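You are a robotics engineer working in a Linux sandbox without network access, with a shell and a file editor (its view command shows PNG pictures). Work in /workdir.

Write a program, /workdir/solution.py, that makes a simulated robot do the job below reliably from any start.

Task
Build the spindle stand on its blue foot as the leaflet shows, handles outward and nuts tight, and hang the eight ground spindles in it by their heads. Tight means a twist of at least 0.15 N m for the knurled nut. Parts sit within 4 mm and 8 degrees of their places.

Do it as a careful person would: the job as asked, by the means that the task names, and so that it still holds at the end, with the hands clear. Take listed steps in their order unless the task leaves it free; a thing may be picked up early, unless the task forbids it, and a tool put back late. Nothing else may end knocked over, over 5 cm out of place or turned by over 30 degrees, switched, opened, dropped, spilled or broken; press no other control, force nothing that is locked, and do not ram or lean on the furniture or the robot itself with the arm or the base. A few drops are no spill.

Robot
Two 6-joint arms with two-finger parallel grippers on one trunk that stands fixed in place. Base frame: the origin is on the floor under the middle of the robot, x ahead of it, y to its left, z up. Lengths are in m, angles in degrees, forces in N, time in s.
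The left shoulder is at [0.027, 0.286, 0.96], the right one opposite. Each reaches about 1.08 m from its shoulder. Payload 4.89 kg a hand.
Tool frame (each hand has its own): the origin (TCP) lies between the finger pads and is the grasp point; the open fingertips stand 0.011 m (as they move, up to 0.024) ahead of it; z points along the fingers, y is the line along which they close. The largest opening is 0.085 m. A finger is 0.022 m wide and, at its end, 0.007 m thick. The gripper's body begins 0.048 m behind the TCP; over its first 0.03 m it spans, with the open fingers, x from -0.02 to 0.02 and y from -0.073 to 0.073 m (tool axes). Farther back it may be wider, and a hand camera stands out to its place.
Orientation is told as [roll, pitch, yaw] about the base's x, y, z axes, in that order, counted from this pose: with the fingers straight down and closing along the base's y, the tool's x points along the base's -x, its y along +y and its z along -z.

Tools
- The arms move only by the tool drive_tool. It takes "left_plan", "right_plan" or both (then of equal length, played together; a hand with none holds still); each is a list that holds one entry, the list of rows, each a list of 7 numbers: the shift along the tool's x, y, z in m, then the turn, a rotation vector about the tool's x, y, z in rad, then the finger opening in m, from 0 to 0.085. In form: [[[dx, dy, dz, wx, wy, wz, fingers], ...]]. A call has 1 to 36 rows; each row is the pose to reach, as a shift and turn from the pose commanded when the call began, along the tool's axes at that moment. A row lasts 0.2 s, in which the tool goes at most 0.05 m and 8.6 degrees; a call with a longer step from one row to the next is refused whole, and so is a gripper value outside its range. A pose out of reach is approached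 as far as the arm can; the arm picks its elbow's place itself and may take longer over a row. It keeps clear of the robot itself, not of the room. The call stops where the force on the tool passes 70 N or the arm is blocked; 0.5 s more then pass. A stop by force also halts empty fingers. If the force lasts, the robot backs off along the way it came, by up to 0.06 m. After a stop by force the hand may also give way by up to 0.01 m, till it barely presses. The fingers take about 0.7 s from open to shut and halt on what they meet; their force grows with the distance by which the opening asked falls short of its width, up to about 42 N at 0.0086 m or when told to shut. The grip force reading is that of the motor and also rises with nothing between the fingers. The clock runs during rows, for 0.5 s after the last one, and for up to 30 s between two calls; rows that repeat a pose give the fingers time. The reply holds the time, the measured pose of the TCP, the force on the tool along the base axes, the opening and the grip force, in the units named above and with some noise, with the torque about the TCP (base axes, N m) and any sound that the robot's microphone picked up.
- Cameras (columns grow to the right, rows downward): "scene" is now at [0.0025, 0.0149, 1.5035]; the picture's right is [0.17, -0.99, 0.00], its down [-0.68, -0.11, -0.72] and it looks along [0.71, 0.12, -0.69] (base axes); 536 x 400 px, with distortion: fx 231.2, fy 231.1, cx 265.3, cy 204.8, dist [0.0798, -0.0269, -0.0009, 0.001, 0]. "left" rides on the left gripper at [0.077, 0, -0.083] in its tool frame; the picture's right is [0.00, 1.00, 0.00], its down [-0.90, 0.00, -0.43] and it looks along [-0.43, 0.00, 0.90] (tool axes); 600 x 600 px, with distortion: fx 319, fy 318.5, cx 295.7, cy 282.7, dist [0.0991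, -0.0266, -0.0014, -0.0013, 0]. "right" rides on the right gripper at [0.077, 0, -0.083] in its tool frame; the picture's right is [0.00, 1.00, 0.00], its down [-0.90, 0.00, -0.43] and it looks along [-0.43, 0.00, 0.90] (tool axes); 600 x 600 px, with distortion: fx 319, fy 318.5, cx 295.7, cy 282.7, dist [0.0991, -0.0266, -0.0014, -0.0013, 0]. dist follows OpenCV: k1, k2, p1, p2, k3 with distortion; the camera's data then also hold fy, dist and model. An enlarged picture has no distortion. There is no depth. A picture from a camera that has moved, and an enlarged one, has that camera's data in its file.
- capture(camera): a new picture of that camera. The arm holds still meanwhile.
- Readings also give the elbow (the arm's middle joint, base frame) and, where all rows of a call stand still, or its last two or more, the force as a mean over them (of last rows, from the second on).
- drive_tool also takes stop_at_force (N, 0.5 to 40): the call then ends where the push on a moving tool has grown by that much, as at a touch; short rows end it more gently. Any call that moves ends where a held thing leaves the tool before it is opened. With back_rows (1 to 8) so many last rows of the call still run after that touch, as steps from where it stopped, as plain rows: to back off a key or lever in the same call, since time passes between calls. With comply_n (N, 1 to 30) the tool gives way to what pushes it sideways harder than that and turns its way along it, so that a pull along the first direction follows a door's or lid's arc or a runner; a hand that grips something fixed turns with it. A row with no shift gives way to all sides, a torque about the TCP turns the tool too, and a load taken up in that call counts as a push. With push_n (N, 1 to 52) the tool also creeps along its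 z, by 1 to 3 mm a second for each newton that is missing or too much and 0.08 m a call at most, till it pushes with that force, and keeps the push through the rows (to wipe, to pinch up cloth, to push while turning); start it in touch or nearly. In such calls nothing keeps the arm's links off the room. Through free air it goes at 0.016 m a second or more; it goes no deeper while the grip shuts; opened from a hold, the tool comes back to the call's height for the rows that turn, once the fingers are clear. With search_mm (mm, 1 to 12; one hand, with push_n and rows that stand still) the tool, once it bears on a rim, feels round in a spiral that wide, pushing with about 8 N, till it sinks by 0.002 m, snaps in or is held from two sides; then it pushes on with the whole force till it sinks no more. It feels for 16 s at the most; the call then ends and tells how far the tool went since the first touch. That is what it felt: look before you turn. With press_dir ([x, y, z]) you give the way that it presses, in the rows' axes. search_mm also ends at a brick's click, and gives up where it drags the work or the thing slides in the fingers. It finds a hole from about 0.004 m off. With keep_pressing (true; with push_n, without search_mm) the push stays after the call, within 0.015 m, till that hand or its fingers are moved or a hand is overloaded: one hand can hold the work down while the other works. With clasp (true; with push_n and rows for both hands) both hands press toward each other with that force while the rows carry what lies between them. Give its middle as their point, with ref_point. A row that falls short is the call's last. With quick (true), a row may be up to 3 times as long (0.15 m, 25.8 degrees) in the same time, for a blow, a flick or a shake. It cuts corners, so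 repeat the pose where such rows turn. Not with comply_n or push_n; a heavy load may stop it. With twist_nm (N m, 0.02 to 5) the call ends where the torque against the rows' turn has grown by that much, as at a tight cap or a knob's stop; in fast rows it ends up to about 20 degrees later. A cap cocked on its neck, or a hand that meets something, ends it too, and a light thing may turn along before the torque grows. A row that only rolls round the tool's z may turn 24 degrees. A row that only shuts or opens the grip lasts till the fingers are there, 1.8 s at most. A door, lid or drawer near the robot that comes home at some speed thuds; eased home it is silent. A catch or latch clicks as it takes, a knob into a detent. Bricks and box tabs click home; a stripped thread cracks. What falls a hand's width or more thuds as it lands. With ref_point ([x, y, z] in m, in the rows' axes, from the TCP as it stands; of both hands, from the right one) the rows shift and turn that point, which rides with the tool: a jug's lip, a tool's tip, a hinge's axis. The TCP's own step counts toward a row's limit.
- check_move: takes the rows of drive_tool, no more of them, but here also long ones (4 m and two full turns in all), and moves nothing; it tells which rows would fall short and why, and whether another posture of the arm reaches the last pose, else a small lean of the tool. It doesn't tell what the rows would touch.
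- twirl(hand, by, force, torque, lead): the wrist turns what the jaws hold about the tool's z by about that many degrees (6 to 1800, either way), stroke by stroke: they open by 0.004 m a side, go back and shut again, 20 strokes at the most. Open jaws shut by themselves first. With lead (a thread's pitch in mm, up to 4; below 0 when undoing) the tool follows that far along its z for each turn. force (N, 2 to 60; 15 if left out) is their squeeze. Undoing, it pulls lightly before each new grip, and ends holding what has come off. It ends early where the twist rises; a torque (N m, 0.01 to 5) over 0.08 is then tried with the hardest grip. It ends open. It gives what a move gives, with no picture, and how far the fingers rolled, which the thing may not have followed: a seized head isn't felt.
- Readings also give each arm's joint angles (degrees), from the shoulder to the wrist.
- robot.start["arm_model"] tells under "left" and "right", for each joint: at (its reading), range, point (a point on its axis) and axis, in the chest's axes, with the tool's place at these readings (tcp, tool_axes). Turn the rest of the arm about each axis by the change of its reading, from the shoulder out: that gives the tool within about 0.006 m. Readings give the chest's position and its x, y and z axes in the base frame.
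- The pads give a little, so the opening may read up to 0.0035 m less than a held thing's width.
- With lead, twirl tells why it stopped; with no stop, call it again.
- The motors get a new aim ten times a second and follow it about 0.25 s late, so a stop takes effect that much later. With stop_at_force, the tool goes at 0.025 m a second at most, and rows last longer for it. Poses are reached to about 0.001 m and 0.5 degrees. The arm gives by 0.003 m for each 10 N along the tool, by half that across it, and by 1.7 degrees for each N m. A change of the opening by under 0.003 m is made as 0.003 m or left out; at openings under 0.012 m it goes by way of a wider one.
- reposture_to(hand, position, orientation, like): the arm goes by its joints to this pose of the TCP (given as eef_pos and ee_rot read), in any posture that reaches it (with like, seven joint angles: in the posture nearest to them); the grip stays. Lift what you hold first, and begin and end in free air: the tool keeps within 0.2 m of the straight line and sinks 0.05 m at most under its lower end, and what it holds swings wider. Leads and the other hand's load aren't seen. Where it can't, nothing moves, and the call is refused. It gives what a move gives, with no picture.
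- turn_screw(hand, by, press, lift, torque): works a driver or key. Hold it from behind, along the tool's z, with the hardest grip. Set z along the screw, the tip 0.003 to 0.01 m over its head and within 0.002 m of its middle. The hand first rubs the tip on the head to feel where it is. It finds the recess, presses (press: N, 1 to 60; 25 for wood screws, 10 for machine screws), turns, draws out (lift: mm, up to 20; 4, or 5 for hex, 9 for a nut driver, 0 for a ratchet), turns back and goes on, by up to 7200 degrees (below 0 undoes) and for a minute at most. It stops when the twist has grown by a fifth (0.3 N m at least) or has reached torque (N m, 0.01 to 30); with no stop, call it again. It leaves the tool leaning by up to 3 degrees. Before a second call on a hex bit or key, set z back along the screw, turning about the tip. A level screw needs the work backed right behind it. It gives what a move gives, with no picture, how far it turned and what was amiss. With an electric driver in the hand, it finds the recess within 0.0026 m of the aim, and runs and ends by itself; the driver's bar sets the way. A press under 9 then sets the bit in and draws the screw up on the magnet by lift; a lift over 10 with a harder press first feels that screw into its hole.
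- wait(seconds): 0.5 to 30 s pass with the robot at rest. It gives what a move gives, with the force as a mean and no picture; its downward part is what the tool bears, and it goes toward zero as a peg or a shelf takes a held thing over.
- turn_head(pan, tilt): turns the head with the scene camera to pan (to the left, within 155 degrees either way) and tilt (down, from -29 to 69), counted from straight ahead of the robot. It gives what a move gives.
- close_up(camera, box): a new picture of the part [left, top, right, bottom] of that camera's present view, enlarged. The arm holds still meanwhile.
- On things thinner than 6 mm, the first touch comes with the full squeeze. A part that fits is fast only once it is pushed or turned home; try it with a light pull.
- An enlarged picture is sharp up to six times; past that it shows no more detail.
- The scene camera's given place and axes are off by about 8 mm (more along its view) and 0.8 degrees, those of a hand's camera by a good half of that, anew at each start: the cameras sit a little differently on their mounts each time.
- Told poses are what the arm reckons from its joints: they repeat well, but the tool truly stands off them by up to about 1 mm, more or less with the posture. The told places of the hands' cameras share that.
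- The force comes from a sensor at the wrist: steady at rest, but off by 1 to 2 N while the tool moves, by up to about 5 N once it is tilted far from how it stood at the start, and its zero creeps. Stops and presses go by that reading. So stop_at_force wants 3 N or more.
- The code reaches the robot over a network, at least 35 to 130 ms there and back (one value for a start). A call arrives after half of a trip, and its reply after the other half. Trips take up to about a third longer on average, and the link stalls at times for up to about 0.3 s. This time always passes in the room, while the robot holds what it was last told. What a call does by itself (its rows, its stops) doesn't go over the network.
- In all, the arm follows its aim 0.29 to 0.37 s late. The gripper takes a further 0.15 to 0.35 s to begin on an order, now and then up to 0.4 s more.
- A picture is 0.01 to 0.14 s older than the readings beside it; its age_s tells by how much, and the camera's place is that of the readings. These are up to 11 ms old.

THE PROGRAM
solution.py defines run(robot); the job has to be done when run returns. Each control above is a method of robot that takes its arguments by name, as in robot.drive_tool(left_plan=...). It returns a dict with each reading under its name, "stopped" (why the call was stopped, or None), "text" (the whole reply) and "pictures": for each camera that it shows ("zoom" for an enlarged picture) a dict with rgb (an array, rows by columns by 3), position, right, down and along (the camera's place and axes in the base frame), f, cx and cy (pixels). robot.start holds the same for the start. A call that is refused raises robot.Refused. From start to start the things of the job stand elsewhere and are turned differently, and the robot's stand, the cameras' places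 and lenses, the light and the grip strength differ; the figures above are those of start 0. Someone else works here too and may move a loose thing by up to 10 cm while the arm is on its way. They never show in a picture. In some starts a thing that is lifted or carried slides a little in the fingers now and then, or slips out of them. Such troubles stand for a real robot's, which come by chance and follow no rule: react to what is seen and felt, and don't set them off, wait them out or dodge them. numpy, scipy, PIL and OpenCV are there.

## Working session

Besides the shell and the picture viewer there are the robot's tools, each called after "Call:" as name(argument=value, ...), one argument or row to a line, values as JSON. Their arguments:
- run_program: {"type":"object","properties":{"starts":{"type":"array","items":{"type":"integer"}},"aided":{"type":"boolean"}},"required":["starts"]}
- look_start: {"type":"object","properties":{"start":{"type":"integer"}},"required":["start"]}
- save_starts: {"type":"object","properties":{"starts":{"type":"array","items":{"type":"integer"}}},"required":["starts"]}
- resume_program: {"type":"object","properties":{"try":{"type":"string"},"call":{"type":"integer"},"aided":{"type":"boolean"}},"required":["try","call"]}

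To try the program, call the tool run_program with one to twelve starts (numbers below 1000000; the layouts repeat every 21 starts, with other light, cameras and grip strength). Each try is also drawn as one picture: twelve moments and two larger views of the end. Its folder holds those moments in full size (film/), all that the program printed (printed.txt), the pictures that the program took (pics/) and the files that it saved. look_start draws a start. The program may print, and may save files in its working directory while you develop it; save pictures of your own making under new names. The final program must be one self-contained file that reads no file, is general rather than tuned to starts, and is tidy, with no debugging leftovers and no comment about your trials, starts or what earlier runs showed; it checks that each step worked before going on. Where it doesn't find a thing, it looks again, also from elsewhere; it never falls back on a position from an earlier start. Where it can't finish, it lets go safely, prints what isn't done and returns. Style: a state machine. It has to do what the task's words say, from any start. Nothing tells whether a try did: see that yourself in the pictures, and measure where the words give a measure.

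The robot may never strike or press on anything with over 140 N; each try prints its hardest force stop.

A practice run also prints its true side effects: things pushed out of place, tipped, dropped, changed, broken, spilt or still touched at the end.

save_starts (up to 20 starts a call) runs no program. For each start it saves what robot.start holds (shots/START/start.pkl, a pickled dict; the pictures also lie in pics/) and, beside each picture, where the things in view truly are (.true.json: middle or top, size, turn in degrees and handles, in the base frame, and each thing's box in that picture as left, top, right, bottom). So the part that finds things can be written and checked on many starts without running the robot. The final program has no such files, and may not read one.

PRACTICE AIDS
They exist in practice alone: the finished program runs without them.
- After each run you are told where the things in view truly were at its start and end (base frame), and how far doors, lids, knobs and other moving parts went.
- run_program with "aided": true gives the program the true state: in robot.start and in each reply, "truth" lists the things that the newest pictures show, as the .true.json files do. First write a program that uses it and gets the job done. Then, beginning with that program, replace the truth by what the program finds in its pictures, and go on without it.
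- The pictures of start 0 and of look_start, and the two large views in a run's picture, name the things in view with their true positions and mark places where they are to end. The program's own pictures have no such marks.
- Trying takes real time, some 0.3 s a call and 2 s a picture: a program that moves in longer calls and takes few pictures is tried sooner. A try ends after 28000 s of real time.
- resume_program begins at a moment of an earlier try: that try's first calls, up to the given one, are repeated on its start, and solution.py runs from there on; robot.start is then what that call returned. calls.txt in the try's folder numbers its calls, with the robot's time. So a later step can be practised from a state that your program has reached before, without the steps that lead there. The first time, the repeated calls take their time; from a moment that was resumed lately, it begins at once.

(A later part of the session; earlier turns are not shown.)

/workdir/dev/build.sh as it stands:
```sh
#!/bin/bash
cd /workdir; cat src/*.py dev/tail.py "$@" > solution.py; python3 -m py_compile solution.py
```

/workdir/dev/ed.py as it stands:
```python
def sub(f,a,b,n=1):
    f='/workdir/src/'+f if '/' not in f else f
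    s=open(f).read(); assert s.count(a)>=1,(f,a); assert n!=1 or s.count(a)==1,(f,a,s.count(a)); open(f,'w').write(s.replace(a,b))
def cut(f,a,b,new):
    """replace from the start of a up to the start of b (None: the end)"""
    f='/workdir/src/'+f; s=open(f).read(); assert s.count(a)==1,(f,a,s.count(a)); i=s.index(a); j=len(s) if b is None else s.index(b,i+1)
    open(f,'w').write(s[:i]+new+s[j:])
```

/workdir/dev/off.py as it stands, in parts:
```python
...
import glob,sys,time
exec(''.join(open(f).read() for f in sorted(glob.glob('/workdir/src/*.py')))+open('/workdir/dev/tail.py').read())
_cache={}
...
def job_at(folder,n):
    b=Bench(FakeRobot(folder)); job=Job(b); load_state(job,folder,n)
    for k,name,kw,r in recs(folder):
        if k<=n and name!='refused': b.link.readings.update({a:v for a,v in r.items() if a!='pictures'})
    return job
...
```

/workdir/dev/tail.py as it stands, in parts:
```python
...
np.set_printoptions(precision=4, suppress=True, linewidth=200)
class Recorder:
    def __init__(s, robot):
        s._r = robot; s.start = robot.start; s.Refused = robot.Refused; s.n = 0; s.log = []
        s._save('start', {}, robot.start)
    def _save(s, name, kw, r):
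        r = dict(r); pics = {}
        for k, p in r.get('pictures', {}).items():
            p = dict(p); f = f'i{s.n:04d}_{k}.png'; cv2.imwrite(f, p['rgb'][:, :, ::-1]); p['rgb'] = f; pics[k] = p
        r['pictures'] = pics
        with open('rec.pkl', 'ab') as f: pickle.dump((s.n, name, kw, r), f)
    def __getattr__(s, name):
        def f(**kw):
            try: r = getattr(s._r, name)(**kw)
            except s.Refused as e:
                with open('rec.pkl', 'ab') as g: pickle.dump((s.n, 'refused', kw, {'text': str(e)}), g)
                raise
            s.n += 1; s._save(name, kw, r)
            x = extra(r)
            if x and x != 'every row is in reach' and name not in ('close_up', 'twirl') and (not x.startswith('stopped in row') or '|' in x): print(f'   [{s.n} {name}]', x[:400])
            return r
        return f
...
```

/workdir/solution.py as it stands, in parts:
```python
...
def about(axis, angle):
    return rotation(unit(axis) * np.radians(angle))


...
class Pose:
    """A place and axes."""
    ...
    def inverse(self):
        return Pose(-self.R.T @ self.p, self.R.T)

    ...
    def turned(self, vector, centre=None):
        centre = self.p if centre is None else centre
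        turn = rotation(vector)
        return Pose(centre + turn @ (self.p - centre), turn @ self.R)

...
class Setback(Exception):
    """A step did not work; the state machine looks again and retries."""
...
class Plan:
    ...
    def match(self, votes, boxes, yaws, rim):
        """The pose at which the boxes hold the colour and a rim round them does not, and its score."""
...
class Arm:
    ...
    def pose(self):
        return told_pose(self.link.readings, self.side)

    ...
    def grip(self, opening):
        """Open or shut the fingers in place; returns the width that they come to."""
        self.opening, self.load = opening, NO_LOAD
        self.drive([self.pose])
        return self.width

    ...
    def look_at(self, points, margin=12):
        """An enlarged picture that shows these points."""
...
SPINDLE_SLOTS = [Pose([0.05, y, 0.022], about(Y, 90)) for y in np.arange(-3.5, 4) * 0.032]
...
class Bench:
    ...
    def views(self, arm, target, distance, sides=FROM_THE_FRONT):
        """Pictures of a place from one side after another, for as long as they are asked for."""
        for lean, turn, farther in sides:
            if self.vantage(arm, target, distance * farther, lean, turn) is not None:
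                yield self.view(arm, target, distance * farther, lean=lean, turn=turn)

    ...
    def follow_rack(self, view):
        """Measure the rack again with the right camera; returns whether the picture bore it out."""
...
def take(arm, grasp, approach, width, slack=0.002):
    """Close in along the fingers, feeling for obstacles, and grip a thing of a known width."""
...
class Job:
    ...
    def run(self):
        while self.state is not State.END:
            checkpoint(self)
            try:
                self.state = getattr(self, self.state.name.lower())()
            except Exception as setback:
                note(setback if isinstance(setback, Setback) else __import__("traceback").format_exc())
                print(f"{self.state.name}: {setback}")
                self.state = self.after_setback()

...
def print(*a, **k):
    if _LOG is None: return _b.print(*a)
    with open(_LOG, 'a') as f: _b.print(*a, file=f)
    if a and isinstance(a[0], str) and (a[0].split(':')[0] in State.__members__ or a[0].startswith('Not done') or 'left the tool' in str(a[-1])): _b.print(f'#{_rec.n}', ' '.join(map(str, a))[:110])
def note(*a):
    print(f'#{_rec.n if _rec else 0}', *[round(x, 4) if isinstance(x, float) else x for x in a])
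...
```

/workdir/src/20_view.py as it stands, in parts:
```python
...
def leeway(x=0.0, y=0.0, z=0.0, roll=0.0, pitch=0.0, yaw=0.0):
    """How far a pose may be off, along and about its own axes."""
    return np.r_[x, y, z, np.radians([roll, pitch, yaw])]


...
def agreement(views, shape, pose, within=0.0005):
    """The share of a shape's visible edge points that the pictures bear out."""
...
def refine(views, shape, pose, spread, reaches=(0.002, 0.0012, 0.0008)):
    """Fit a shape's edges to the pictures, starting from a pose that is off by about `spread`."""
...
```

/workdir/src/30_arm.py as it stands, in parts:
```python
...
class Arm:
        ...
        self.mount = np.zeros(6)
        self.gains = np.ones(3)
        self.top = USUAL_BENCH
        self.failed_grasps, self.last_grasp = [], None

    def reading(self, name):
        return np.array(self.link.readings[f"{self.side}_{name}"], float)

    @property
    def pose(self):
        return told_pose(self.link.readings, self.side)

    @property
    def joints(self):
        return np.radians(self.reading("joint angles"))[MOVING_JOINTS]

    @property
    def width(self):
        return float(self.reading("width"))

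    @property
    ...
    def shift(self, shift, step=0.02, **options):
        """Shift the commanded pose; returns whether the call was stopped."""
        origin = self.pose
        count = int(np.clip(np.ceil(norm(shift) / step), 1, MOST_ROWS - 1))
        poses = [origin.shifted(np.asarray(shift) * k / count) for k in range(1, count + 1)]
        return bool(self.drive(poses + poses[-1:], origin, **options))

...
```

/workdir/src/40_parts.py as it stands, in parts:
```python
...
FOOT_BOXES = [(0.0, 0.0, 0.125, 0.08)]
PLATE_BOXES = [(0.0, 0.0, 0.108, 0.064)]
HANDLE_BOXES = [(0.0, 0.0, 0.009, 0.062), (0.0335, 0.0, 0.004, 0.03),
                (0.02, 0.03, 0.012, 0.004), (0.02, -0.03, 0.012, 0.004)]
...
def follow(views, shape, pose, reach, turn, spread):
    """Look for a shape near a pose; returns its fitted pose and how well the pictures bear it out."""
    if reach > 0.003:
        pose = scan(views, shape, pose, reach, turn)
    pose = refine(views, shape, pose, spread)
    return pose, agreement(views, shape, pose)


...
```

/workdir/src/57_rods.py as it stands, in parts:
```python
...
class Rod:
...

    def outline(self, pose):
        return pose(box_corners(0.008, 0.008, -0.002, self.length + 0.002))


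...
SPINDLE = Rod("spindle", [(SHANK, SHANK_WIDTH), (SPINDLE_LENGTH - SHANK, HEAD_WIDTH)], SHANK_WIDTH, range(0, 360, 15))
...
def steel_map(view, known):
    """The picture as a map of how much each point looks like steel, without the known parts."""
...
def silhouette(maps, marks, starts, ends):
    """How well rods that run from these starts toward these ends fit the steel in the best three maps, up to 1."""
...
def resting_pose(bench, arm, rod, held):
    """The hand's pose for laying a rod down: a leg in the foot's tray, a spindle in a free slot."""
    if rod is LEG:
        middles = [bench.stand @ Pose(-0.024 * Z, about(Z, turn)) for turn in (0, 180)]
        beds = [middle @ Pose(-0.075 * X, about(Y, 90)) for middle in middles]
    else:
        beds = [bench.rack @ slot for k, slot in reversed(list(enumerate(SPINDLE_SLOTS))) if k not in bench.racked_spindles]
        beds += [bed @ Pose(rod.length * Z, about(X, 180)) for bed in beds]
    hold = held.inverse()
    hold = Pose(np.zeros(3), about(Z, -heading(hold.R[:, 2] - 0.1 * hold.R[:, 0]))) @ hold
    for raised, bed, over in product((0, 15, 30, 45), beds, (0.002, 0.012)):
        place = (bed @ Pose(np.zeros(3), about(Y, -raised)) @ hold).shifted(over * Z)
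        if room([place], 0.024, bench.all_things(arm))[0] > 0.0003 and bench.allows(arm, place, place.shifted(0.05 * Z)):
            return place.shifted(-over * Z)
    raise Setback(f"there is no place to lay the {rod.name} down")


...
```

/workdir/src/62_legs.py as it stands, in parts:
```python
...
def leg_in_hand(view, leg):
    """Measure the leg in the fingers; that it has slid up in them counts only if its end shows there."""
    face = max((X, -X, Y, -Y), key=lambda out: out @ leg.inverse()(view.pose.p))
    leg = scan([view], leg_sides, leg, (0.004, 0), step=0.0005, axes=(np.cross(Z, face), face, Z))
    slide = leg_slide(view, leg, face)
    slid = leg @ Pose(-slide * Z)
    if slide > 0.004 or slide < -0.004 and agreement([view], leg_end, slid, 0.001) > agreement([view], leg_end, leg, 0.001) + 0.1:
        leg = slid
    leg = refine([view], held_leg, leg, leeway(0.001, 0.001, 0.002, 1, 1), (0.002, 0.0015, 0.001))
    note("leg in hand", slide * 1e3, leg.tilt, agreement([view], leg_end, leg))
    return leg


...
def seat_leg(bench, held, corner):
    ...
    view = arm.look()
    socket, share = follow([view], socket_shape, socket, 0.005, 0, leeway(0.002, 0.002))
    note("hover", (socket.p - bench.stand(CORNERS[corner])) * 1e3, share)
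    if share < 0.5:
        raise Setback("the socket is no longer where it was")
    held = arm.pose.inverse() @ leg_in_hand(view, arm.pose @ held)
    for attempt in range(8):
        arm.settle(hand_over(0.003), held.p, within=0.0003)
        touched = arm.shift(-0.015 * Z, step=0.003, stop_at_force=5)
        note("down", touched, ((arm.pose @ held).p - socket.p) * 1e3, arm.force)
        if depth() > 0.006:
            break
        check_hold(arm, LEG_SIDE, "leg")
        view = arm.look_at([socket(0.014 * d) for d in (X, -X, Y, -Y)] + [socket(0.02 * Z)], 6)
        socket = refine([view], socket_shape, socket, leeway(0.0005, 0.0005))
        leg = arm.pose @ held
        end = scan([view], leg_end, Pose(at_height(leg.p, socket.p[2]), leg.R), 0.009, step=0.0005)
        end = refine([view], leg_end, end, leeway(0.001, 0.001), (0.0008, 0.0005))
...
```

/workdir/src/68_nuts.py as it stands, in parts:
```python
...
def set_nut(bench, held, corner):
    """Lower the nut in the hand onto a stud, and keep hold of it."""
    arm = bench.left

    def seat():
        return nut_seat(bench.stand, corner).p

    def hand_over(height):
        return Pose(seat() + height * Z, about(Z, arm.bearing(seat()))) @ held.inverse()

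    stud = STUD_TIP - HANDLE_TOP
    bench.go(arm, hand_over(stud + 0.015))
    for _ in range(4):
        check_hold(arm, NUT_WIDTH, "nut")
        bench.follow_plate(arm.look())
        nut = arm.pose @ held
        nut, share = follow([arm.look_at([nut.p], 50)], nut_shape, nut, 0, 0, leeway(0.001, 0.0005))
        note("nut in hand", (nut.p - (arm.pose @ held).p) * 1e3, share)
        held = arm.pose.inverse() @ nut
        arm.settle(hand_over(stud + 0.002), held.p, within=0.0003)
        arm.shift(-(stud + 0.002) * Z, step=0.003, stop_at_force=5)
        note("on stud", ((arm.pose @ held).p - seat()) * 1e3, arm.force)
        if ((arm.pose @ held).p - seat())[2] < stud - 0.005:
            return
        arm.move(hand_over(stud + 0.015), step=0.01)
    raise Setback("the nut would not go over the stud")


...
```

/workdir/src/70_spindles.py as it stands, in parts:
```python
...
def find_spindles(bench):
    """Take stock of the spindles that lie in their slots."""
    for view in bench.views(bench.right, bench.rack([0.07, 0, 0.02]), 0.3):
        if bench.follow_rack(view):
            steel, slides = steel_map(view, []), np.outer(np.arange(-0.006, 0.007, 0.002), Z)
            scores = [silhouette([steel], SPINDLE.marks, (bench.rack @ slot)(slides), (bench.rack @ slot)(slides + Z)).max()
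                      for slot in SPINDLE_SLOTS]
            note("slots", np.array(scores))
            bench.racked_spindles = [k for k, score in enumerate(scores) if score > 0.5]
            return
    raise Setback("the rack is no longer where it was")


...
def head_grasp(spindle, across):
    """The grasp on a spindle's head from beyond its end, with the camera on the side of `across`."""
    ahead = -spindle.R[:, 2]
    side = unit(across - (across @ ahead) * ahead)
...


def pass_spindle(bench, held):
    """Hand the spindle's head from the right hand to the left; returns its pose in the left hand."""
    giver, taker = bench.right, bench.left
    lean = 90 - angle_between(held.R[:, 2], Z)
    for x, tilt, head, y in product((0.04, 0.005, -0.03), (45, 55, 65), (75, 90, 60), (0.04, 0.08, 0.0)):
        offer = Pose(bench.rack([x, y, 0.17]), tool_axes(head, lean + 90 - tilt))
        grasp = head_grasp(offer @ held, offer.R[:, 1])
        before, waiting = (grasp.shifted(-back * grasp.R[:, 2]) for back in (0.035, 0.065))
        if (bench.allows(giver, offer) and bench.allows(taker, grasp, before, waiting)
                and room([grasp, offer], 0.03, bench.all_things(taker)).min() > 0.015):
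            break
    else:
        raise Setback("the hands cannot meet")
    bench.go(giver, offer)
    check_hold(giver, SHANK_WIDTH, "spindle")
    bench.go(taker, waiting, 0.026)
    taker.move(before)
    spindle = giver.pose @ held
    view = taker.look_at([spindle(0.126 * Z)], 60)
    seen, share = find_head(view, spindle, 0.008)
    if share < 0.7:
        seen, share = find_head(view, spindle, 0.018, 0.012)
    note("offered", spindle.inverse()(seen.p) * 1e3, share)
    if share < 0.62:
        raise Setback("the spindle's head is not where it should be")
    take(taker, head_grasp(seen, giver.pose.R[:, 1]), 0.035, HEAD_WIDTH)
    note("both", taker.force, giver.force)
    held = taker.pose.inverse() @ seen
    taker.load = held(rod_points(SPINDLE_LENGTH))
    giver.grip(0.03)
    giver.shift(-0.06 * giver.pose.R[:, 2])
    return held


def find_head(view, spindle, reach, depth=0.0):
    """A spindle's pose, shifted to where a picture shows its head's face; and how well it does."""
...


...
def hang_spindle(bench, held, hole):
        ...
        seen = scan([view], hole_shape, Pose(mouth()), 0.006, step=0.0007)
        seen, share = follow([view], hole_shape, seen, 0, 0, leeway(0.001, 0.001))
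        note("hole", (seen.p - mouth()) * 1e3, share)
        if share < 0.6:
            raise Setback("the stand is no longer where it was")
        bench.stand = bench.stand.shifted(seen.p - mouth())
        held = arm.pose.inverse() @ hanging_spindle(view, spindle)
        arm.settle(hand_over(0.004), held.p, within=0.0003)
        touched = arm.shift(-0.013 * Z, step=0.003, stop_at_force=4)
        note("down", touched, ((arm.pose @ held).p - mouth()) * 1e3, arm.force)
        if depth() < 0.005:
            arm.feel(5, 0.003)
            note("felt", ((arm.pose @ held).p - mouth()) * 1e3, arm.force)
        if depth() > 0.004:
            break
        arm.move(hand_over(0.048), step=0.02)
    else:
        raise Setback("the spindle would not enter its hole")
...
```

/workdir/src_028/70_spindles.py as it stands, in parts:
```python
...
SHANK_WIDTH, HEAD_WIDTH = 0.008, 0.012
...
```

View /workdir/pics/m.png

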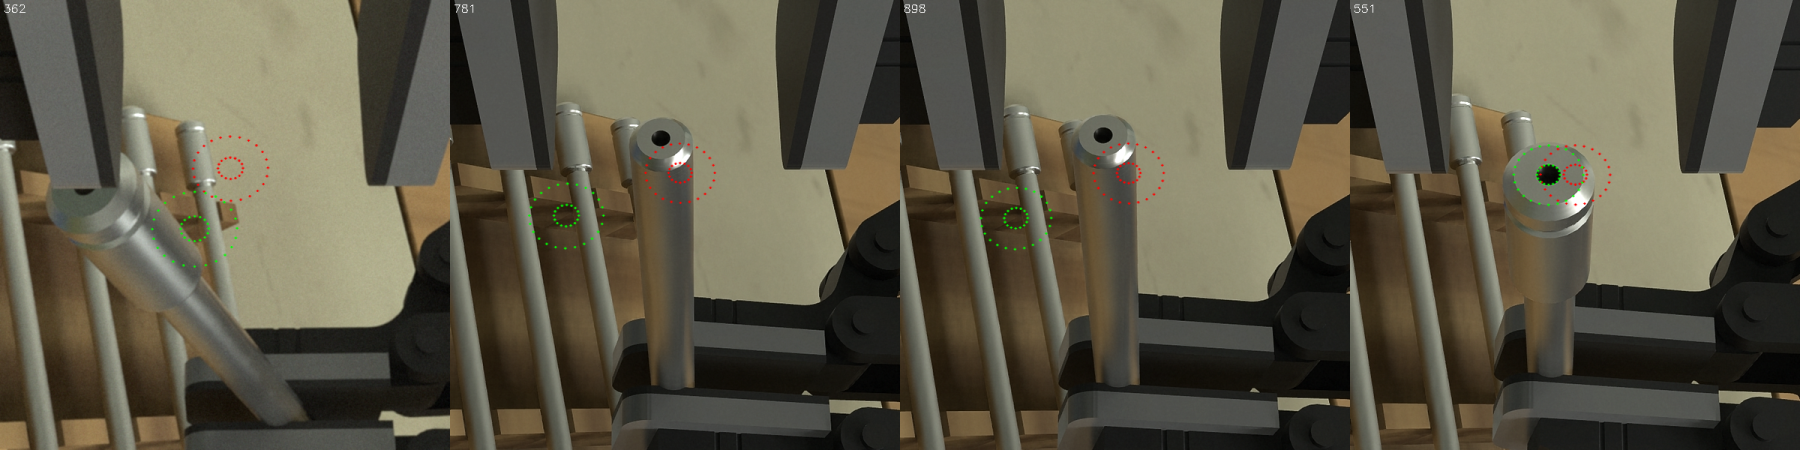

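```bash
cd /workdir && python3 - <<'E'
exec(open('dev/ed.py').read())
cut('70_spindles.py','''    spindle = giver.pose @ held
    view = taker''','''    note("both"''','''    seen = offered_spindle(giver, taker, giver.pose @ held)
    take(taker, head_grasp(seen, giver.pose.R[:, 1]), 0.035, HEAD_WIDTH)
''')
sub('70_spindles.py','''def pass_spindle(bench, held):
''','''def offered_spindle(giver, taker, spindle):
    """Measure the spindle that one hand offers to the other; it may have swung or slid in the fingers."""
    seen, share = find_head(taker.look_at([spindle(0.126 * Z)], 60), spindle, 0.008)
    if share < 0.7:
        opening = taker.opening
        taker.grip(0.07)
        view, pads = taker.look_at([spindle(0.126 * Z)], 120), giver.pose(0.016 * Z)
        swung = [spindle.turned(np.radians(angle) * giver.pose.R[:, 1], pads) for angle in range(-32, 33, 8)]
        seen, share = max((find_head(view, pose, 0.007, 0.012) for pose in swung), key=lambda fit: fit[1])
        taker.grip(opening)
    note("offered", spindle.inverse()(seen.p) * 1e3, share)
    if share < 0.62:
        raise Setback("the spindle's head is not where it should be")
    return seen


def pass_spindle(bench, held):
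''')
cut('70_spindles.py','''    """Take stock of the spindles that lie in their slots."""''','''    raise Setback("the rack is no longer''','''    """Take stock of the spindles that lie the right way round in their slots."""
    def score(steel, bed):
        slides = np.outer(np.arange(-0.008, 0.009, 0.002), Z)
        return silhouette([steel], SPINDLE.marks, bed(slides), bed(slides + Z)).max()

    for view in bench.views(bench.right, bench.rack([0.07, 0, 0.02]), 0.3):
        if bench.follow_rack(view):
            steel, beds = steel_map(view, []), [bench.rack @ slot for slot in SPINDLE_SLOTS]
            note("slots", np.array([[score(steel, bed), score(steel, SPINDLE.reversed(bed))] for bed in beds]).T.round(2).tolist())
            bench.racked_spindles = [k for k, bed in enumerate(beds)
                                     if score(steel, bed) > max(0.45, score(steel, SPINDLE.reversed(bed)))]
            return
''')
sub('57_rods.py','''    def outline(self, pose):''','''    def reversed(self, pose):
        return pose @ Pose(self.length * Z, about(X, 180))

    def outline(self, pose):''')
sub('57_rods.py','beds += [bed @ Pose(rod.length * Z, about(X, 180)) for bed in beds]','beds += [rod.reversed(bed) for bed in beds]')
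E
cat > dev/l1.py <<'E'
exec(open('dev/off.py').read())
import re
def score(steel, bed):
    slides = np.outer(np.arange(-0.008, 0.009, 0.002), Z)
    return silhouette([steel], SPINDLE.marks, bed(slides), bed(slides + Z)).max()
for f in sorted(glob.glob('runs/029_start*')+glob.glob('runs/028_start*')):
    f=f.split('/')[1]; c=0
    for l in open(f'runs/{f}/log.txt'):
        m=re.match(r'#(\d+) slots',l)
        if m and (c<1 or f.endswith('74') and int(m[1])>680):
            c+=1; n=int(m[1]); v=seen(f,n); b=job_at(f,n).bench; note=lambda *a:None; b.follow_rack(v); st=steel_map(v,[])
            print(f,n,np.array([[score(st,b.rack@s),score(st,SPINDLE.reversed(b.rack@s))] for s in SPINDLE_SLOTS]).T.round(2).tolist())
E
python3 dev/l1.py
cat > dev/final.py <<'E'
"""src/*.py without the development lines -> solution.py"""
import ast, glob, re, builtins
text = ''.join(open(f).read() for f in sorted(glob.glob('/workdir/src/*.py')))
text = '\n'.join(l for l in text.split('\n') if not re.match(r'\s*(note\(|checkpoint\(self\))', l))
text = re.sub(r'\n{4,}', '\n\n\n', text)
tree = ast.parse(text)
assert 'note(' not in text and '__import__' not in text
for fn in ast.walk(tree):
    if isinstance(fn, ast.FunctionDef):
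        st = {n.id for n in ast.walk(fn) if isinstance(n, ast.Name) and isinstance(n.ctx, ast.Store)} | {a.arg for a in fn.args.args}
        ld = {n.id for n in ast.walk(fn) if isinstance(n, ast.Name) and isinstance(n.ctx, ast.Load)}
        if st - ld - {'_', 'self'}: print('unused in', fn.name, st - ld - {'_', 'self'})
used = {n.id for n in ast.walk(tree) if isinstance(n, ast.Name) and isinstance(n.ctx, ast.Load)} | {n.attr for n in ast.walk(tree) if isinstance(n, ast.Attribute)}
defined = {n.name for n in ast.walk(tree) if isinstance(n, (ast.FunctionDef, ast.ClassDef))}
top = {t.id for n in tree.body if isinstance(n, ast.Assign) for x in n.targets for t in ast.walk(x) if isinstance(t, ast.Name)}
imports = {(a.asname or a.name) for n in tree.body if isinstance(n, (ast.Import, ast.ImportFrom)) for a in n.names}
states = {s.lower() for s in re.findall(r'(\w+) = auto', text)}
print('never used:', {d for d in (defined | top | imports) - used - states if not d.startswith('__')} - {'run'})
stored = {n.id for n in ast.walk(tree) if isinstance(n, ast.Name) and isinstance(n.ctx, ast.Store)} | {a.arg for n in ast.walk(tree) if isinstance(n, ast.arguments) for a in n.args + n.kwonlyargs + [x for x in (n.vararg, n.kwarg) if x]} | {n.name for n in ast.walk(tree) if isinstance(n, ast.ExceptHandler)}
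print('undefined:', {n.id for n in ast.walk(tree) if isinstance(n, ast.Name)} - stored - defined - imports - set(dir(builtins)))
print('long lines:', [(i + 1, len(l)) for i, l in enumerate(text.split('\n')) if len(l) > 130], 'lines', text.count('\n'))
open('/workdir/final.py', 'w').write(text)
E
python3 dev/final.py
```

```text
029_start65 271 [[0.71, 0.79, 0.82, 0.86, 0.87, 0.89, 0.9, 0.9], [0.69, 0.74, 0.76, 0.79, 0.79, 0.78, 0.8, 0.77]]
029_start68 375 [[0.8, 0.84, 0.86, 0.88, 0.88, 0.89, 0.9, 0.88], [0.73, 0.76, 0.76, 0.76, 0.75, 0.77, 0.76, 0.75]]
029_start71 297 [[0.7, 0.78, 0.81, 0.85, 0.86, 0.86, 0.89, 0.87], [0.67, 0.73, 0.73, 0.76, 0.75, 0.75, 0.76, 0.76]]
029_start74 281 [[0.61, 0.63, 0.66, 0.66, 0.69, 0.68, 0.7, 0.7], [0.61, 0.63, 0.62, 0.61, 0.64, 0.63, 0.64, 0.63]]
029_start74 683 [[0.67, 0.74, 0.79, 0.8, 0.63, 0.0, 0.0, -0.0], [0.65, 0.68, 0.7, 0.71, 0.71, 0.0, 0.0, -0.0]]
029_start74 708 [[0.62, 0.64, 0.68, 0.68, 0.59, 0.0, 0.0, -0.0], [0.62, 0.62, 0.62, 0.64, 0.61, 0.0, 0.0, -0.0]]
029_start74 767 [[0.65, 0.75, 0.78, 0.8, 0.63, 0.0, 0.0, 0.0], [0.63, 0.69, 0.7, 0.72, 0.7, 0.0, 0.0, 0.0]]
029_start74 805 [[0.63, 0.69, 0.75, 0.77, 0.63, 0.0, 0.0, 0.0], [0.63, 0.66, 0.68, 0.7, 0.67, 0.0, 0.0, 0.0]]
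029_start74 885 [[0.6, 0.64, 0.65, 0.68, 0.57, 0.0, 0.0, -0.0], [0.6, 0.63, 0.62, 0.64, 0.61, 0.0, 0.0, -0.0]]
unused in socket_shape {'eye'}
unused in block_shape {'eye'}
unused in hole_shape {'eye'}
unused in plate_shape {'eye'}
unused in seat_leg {'touched'}
unused in set_nut {'share'}
unused in head_face {'eye'}
unused in hang_spindle {'touched'}
never used: {'force', 'PLATE_BOXES'}
undefined: set()
long lines: [(1282, 132)] lines 3027
```

```bash
cd /workdir && python3 - <<'E'
exec(open('dev/ed.py').read())
sub('70_spindles.py','''            bench.racked_spindles = [k for k, bed in enumerate(beds)
                                     if score(steel, bed) > max(0.45, score(steel, SPINDLE.reversed(bed)))]
''','''            bench.racked_spindles = [k for k, bed in enumerate(beds) if score(steel, bed) > 0.4 and (
                k in bench.racked_spindles or score(steel, bed) > score(steel, SPINDLE.reversed(bed)) + 0.02)]
''')
sub('70_spindles.py','''    """Take stock of the spindles that lie the right way round in their slots."""''','''    """Take stock of the spindles in their slots; one that has been put back must lie the right way round."""''')
sub('40_parts.py','PLATE_BOXES = [(0.0, 0.0, 0.108, 0.064)]\n','')
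sub('30_arm.py','''    @property
    def force(self):
        return self.reading("force")

''','')
sub('62_legs.py','''        touched = arm.shift(-0.015 * Z, step=0.003, stop_at_force=5)
        note("down", touched, ''','''        arm.shift(-0.015 * Z, step=0.003, stop_at_force=5)
        note("down", ''')
sub('70_spindles.py','''        touched = arm.shift(-0.013 * Z, step=0.003, stop_at_force=4)
        note("down", touched, ''','''        arm.shift(-0.013 * Z, step=0.003, stop_at_force=4)
        note("down", ''')
sub('68_nuts.py','''        nut, share = follow([arm.look_at([nut.p], 50)], nut_shape, nut, 0, 0, leeway(0.001, 0.0005))
        note("nut in hand", (nut.p - (arm.pose @ held).p) * 1e3, share)
''','''        nut = refine([arm.look_at([nut.p], 50)], nut_shape, nut, leeway(0.001, 0.0005))
        note("nut in hand", (nut.p - (arm.pose @ held).p) * 1e3)
''')
sub('62_legs.py','''    if slide > 0.004 or slide < -0.004 and agreement([view], leg_end, slid, 0.001) > agreement([view], leg_end, leg, 0.001) + 0.1:
''','''    gain = agreement([view], leg_end, slid, 0.001) - agreement([view], leg_end, leg, 0.001)
    if slide > 0.004 or slide < -0.004 and gain > 0.1:
''')
s=open('dev/tail.py').read()
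if 'Arm.force' not in s: open('dev/tail.py','w').write(s.replace('class Recorder:','Arm.force = property(lambda s: s.reading("force"))\nclass Recorder:',1))
E
python3 dev/final.py; dev/build.sh dev/all.py; cp -r src src_030
```

```text
unused in socket_shape {'eye'}
unused in block_shape {'eye'}
unused in hole_shape {'eye'}
unused in plate_shape {'eye'}
unused in head_face {'eye'}
never used: set()
undefined: set()
long lines: [(1277, 132)] lines 3023
```

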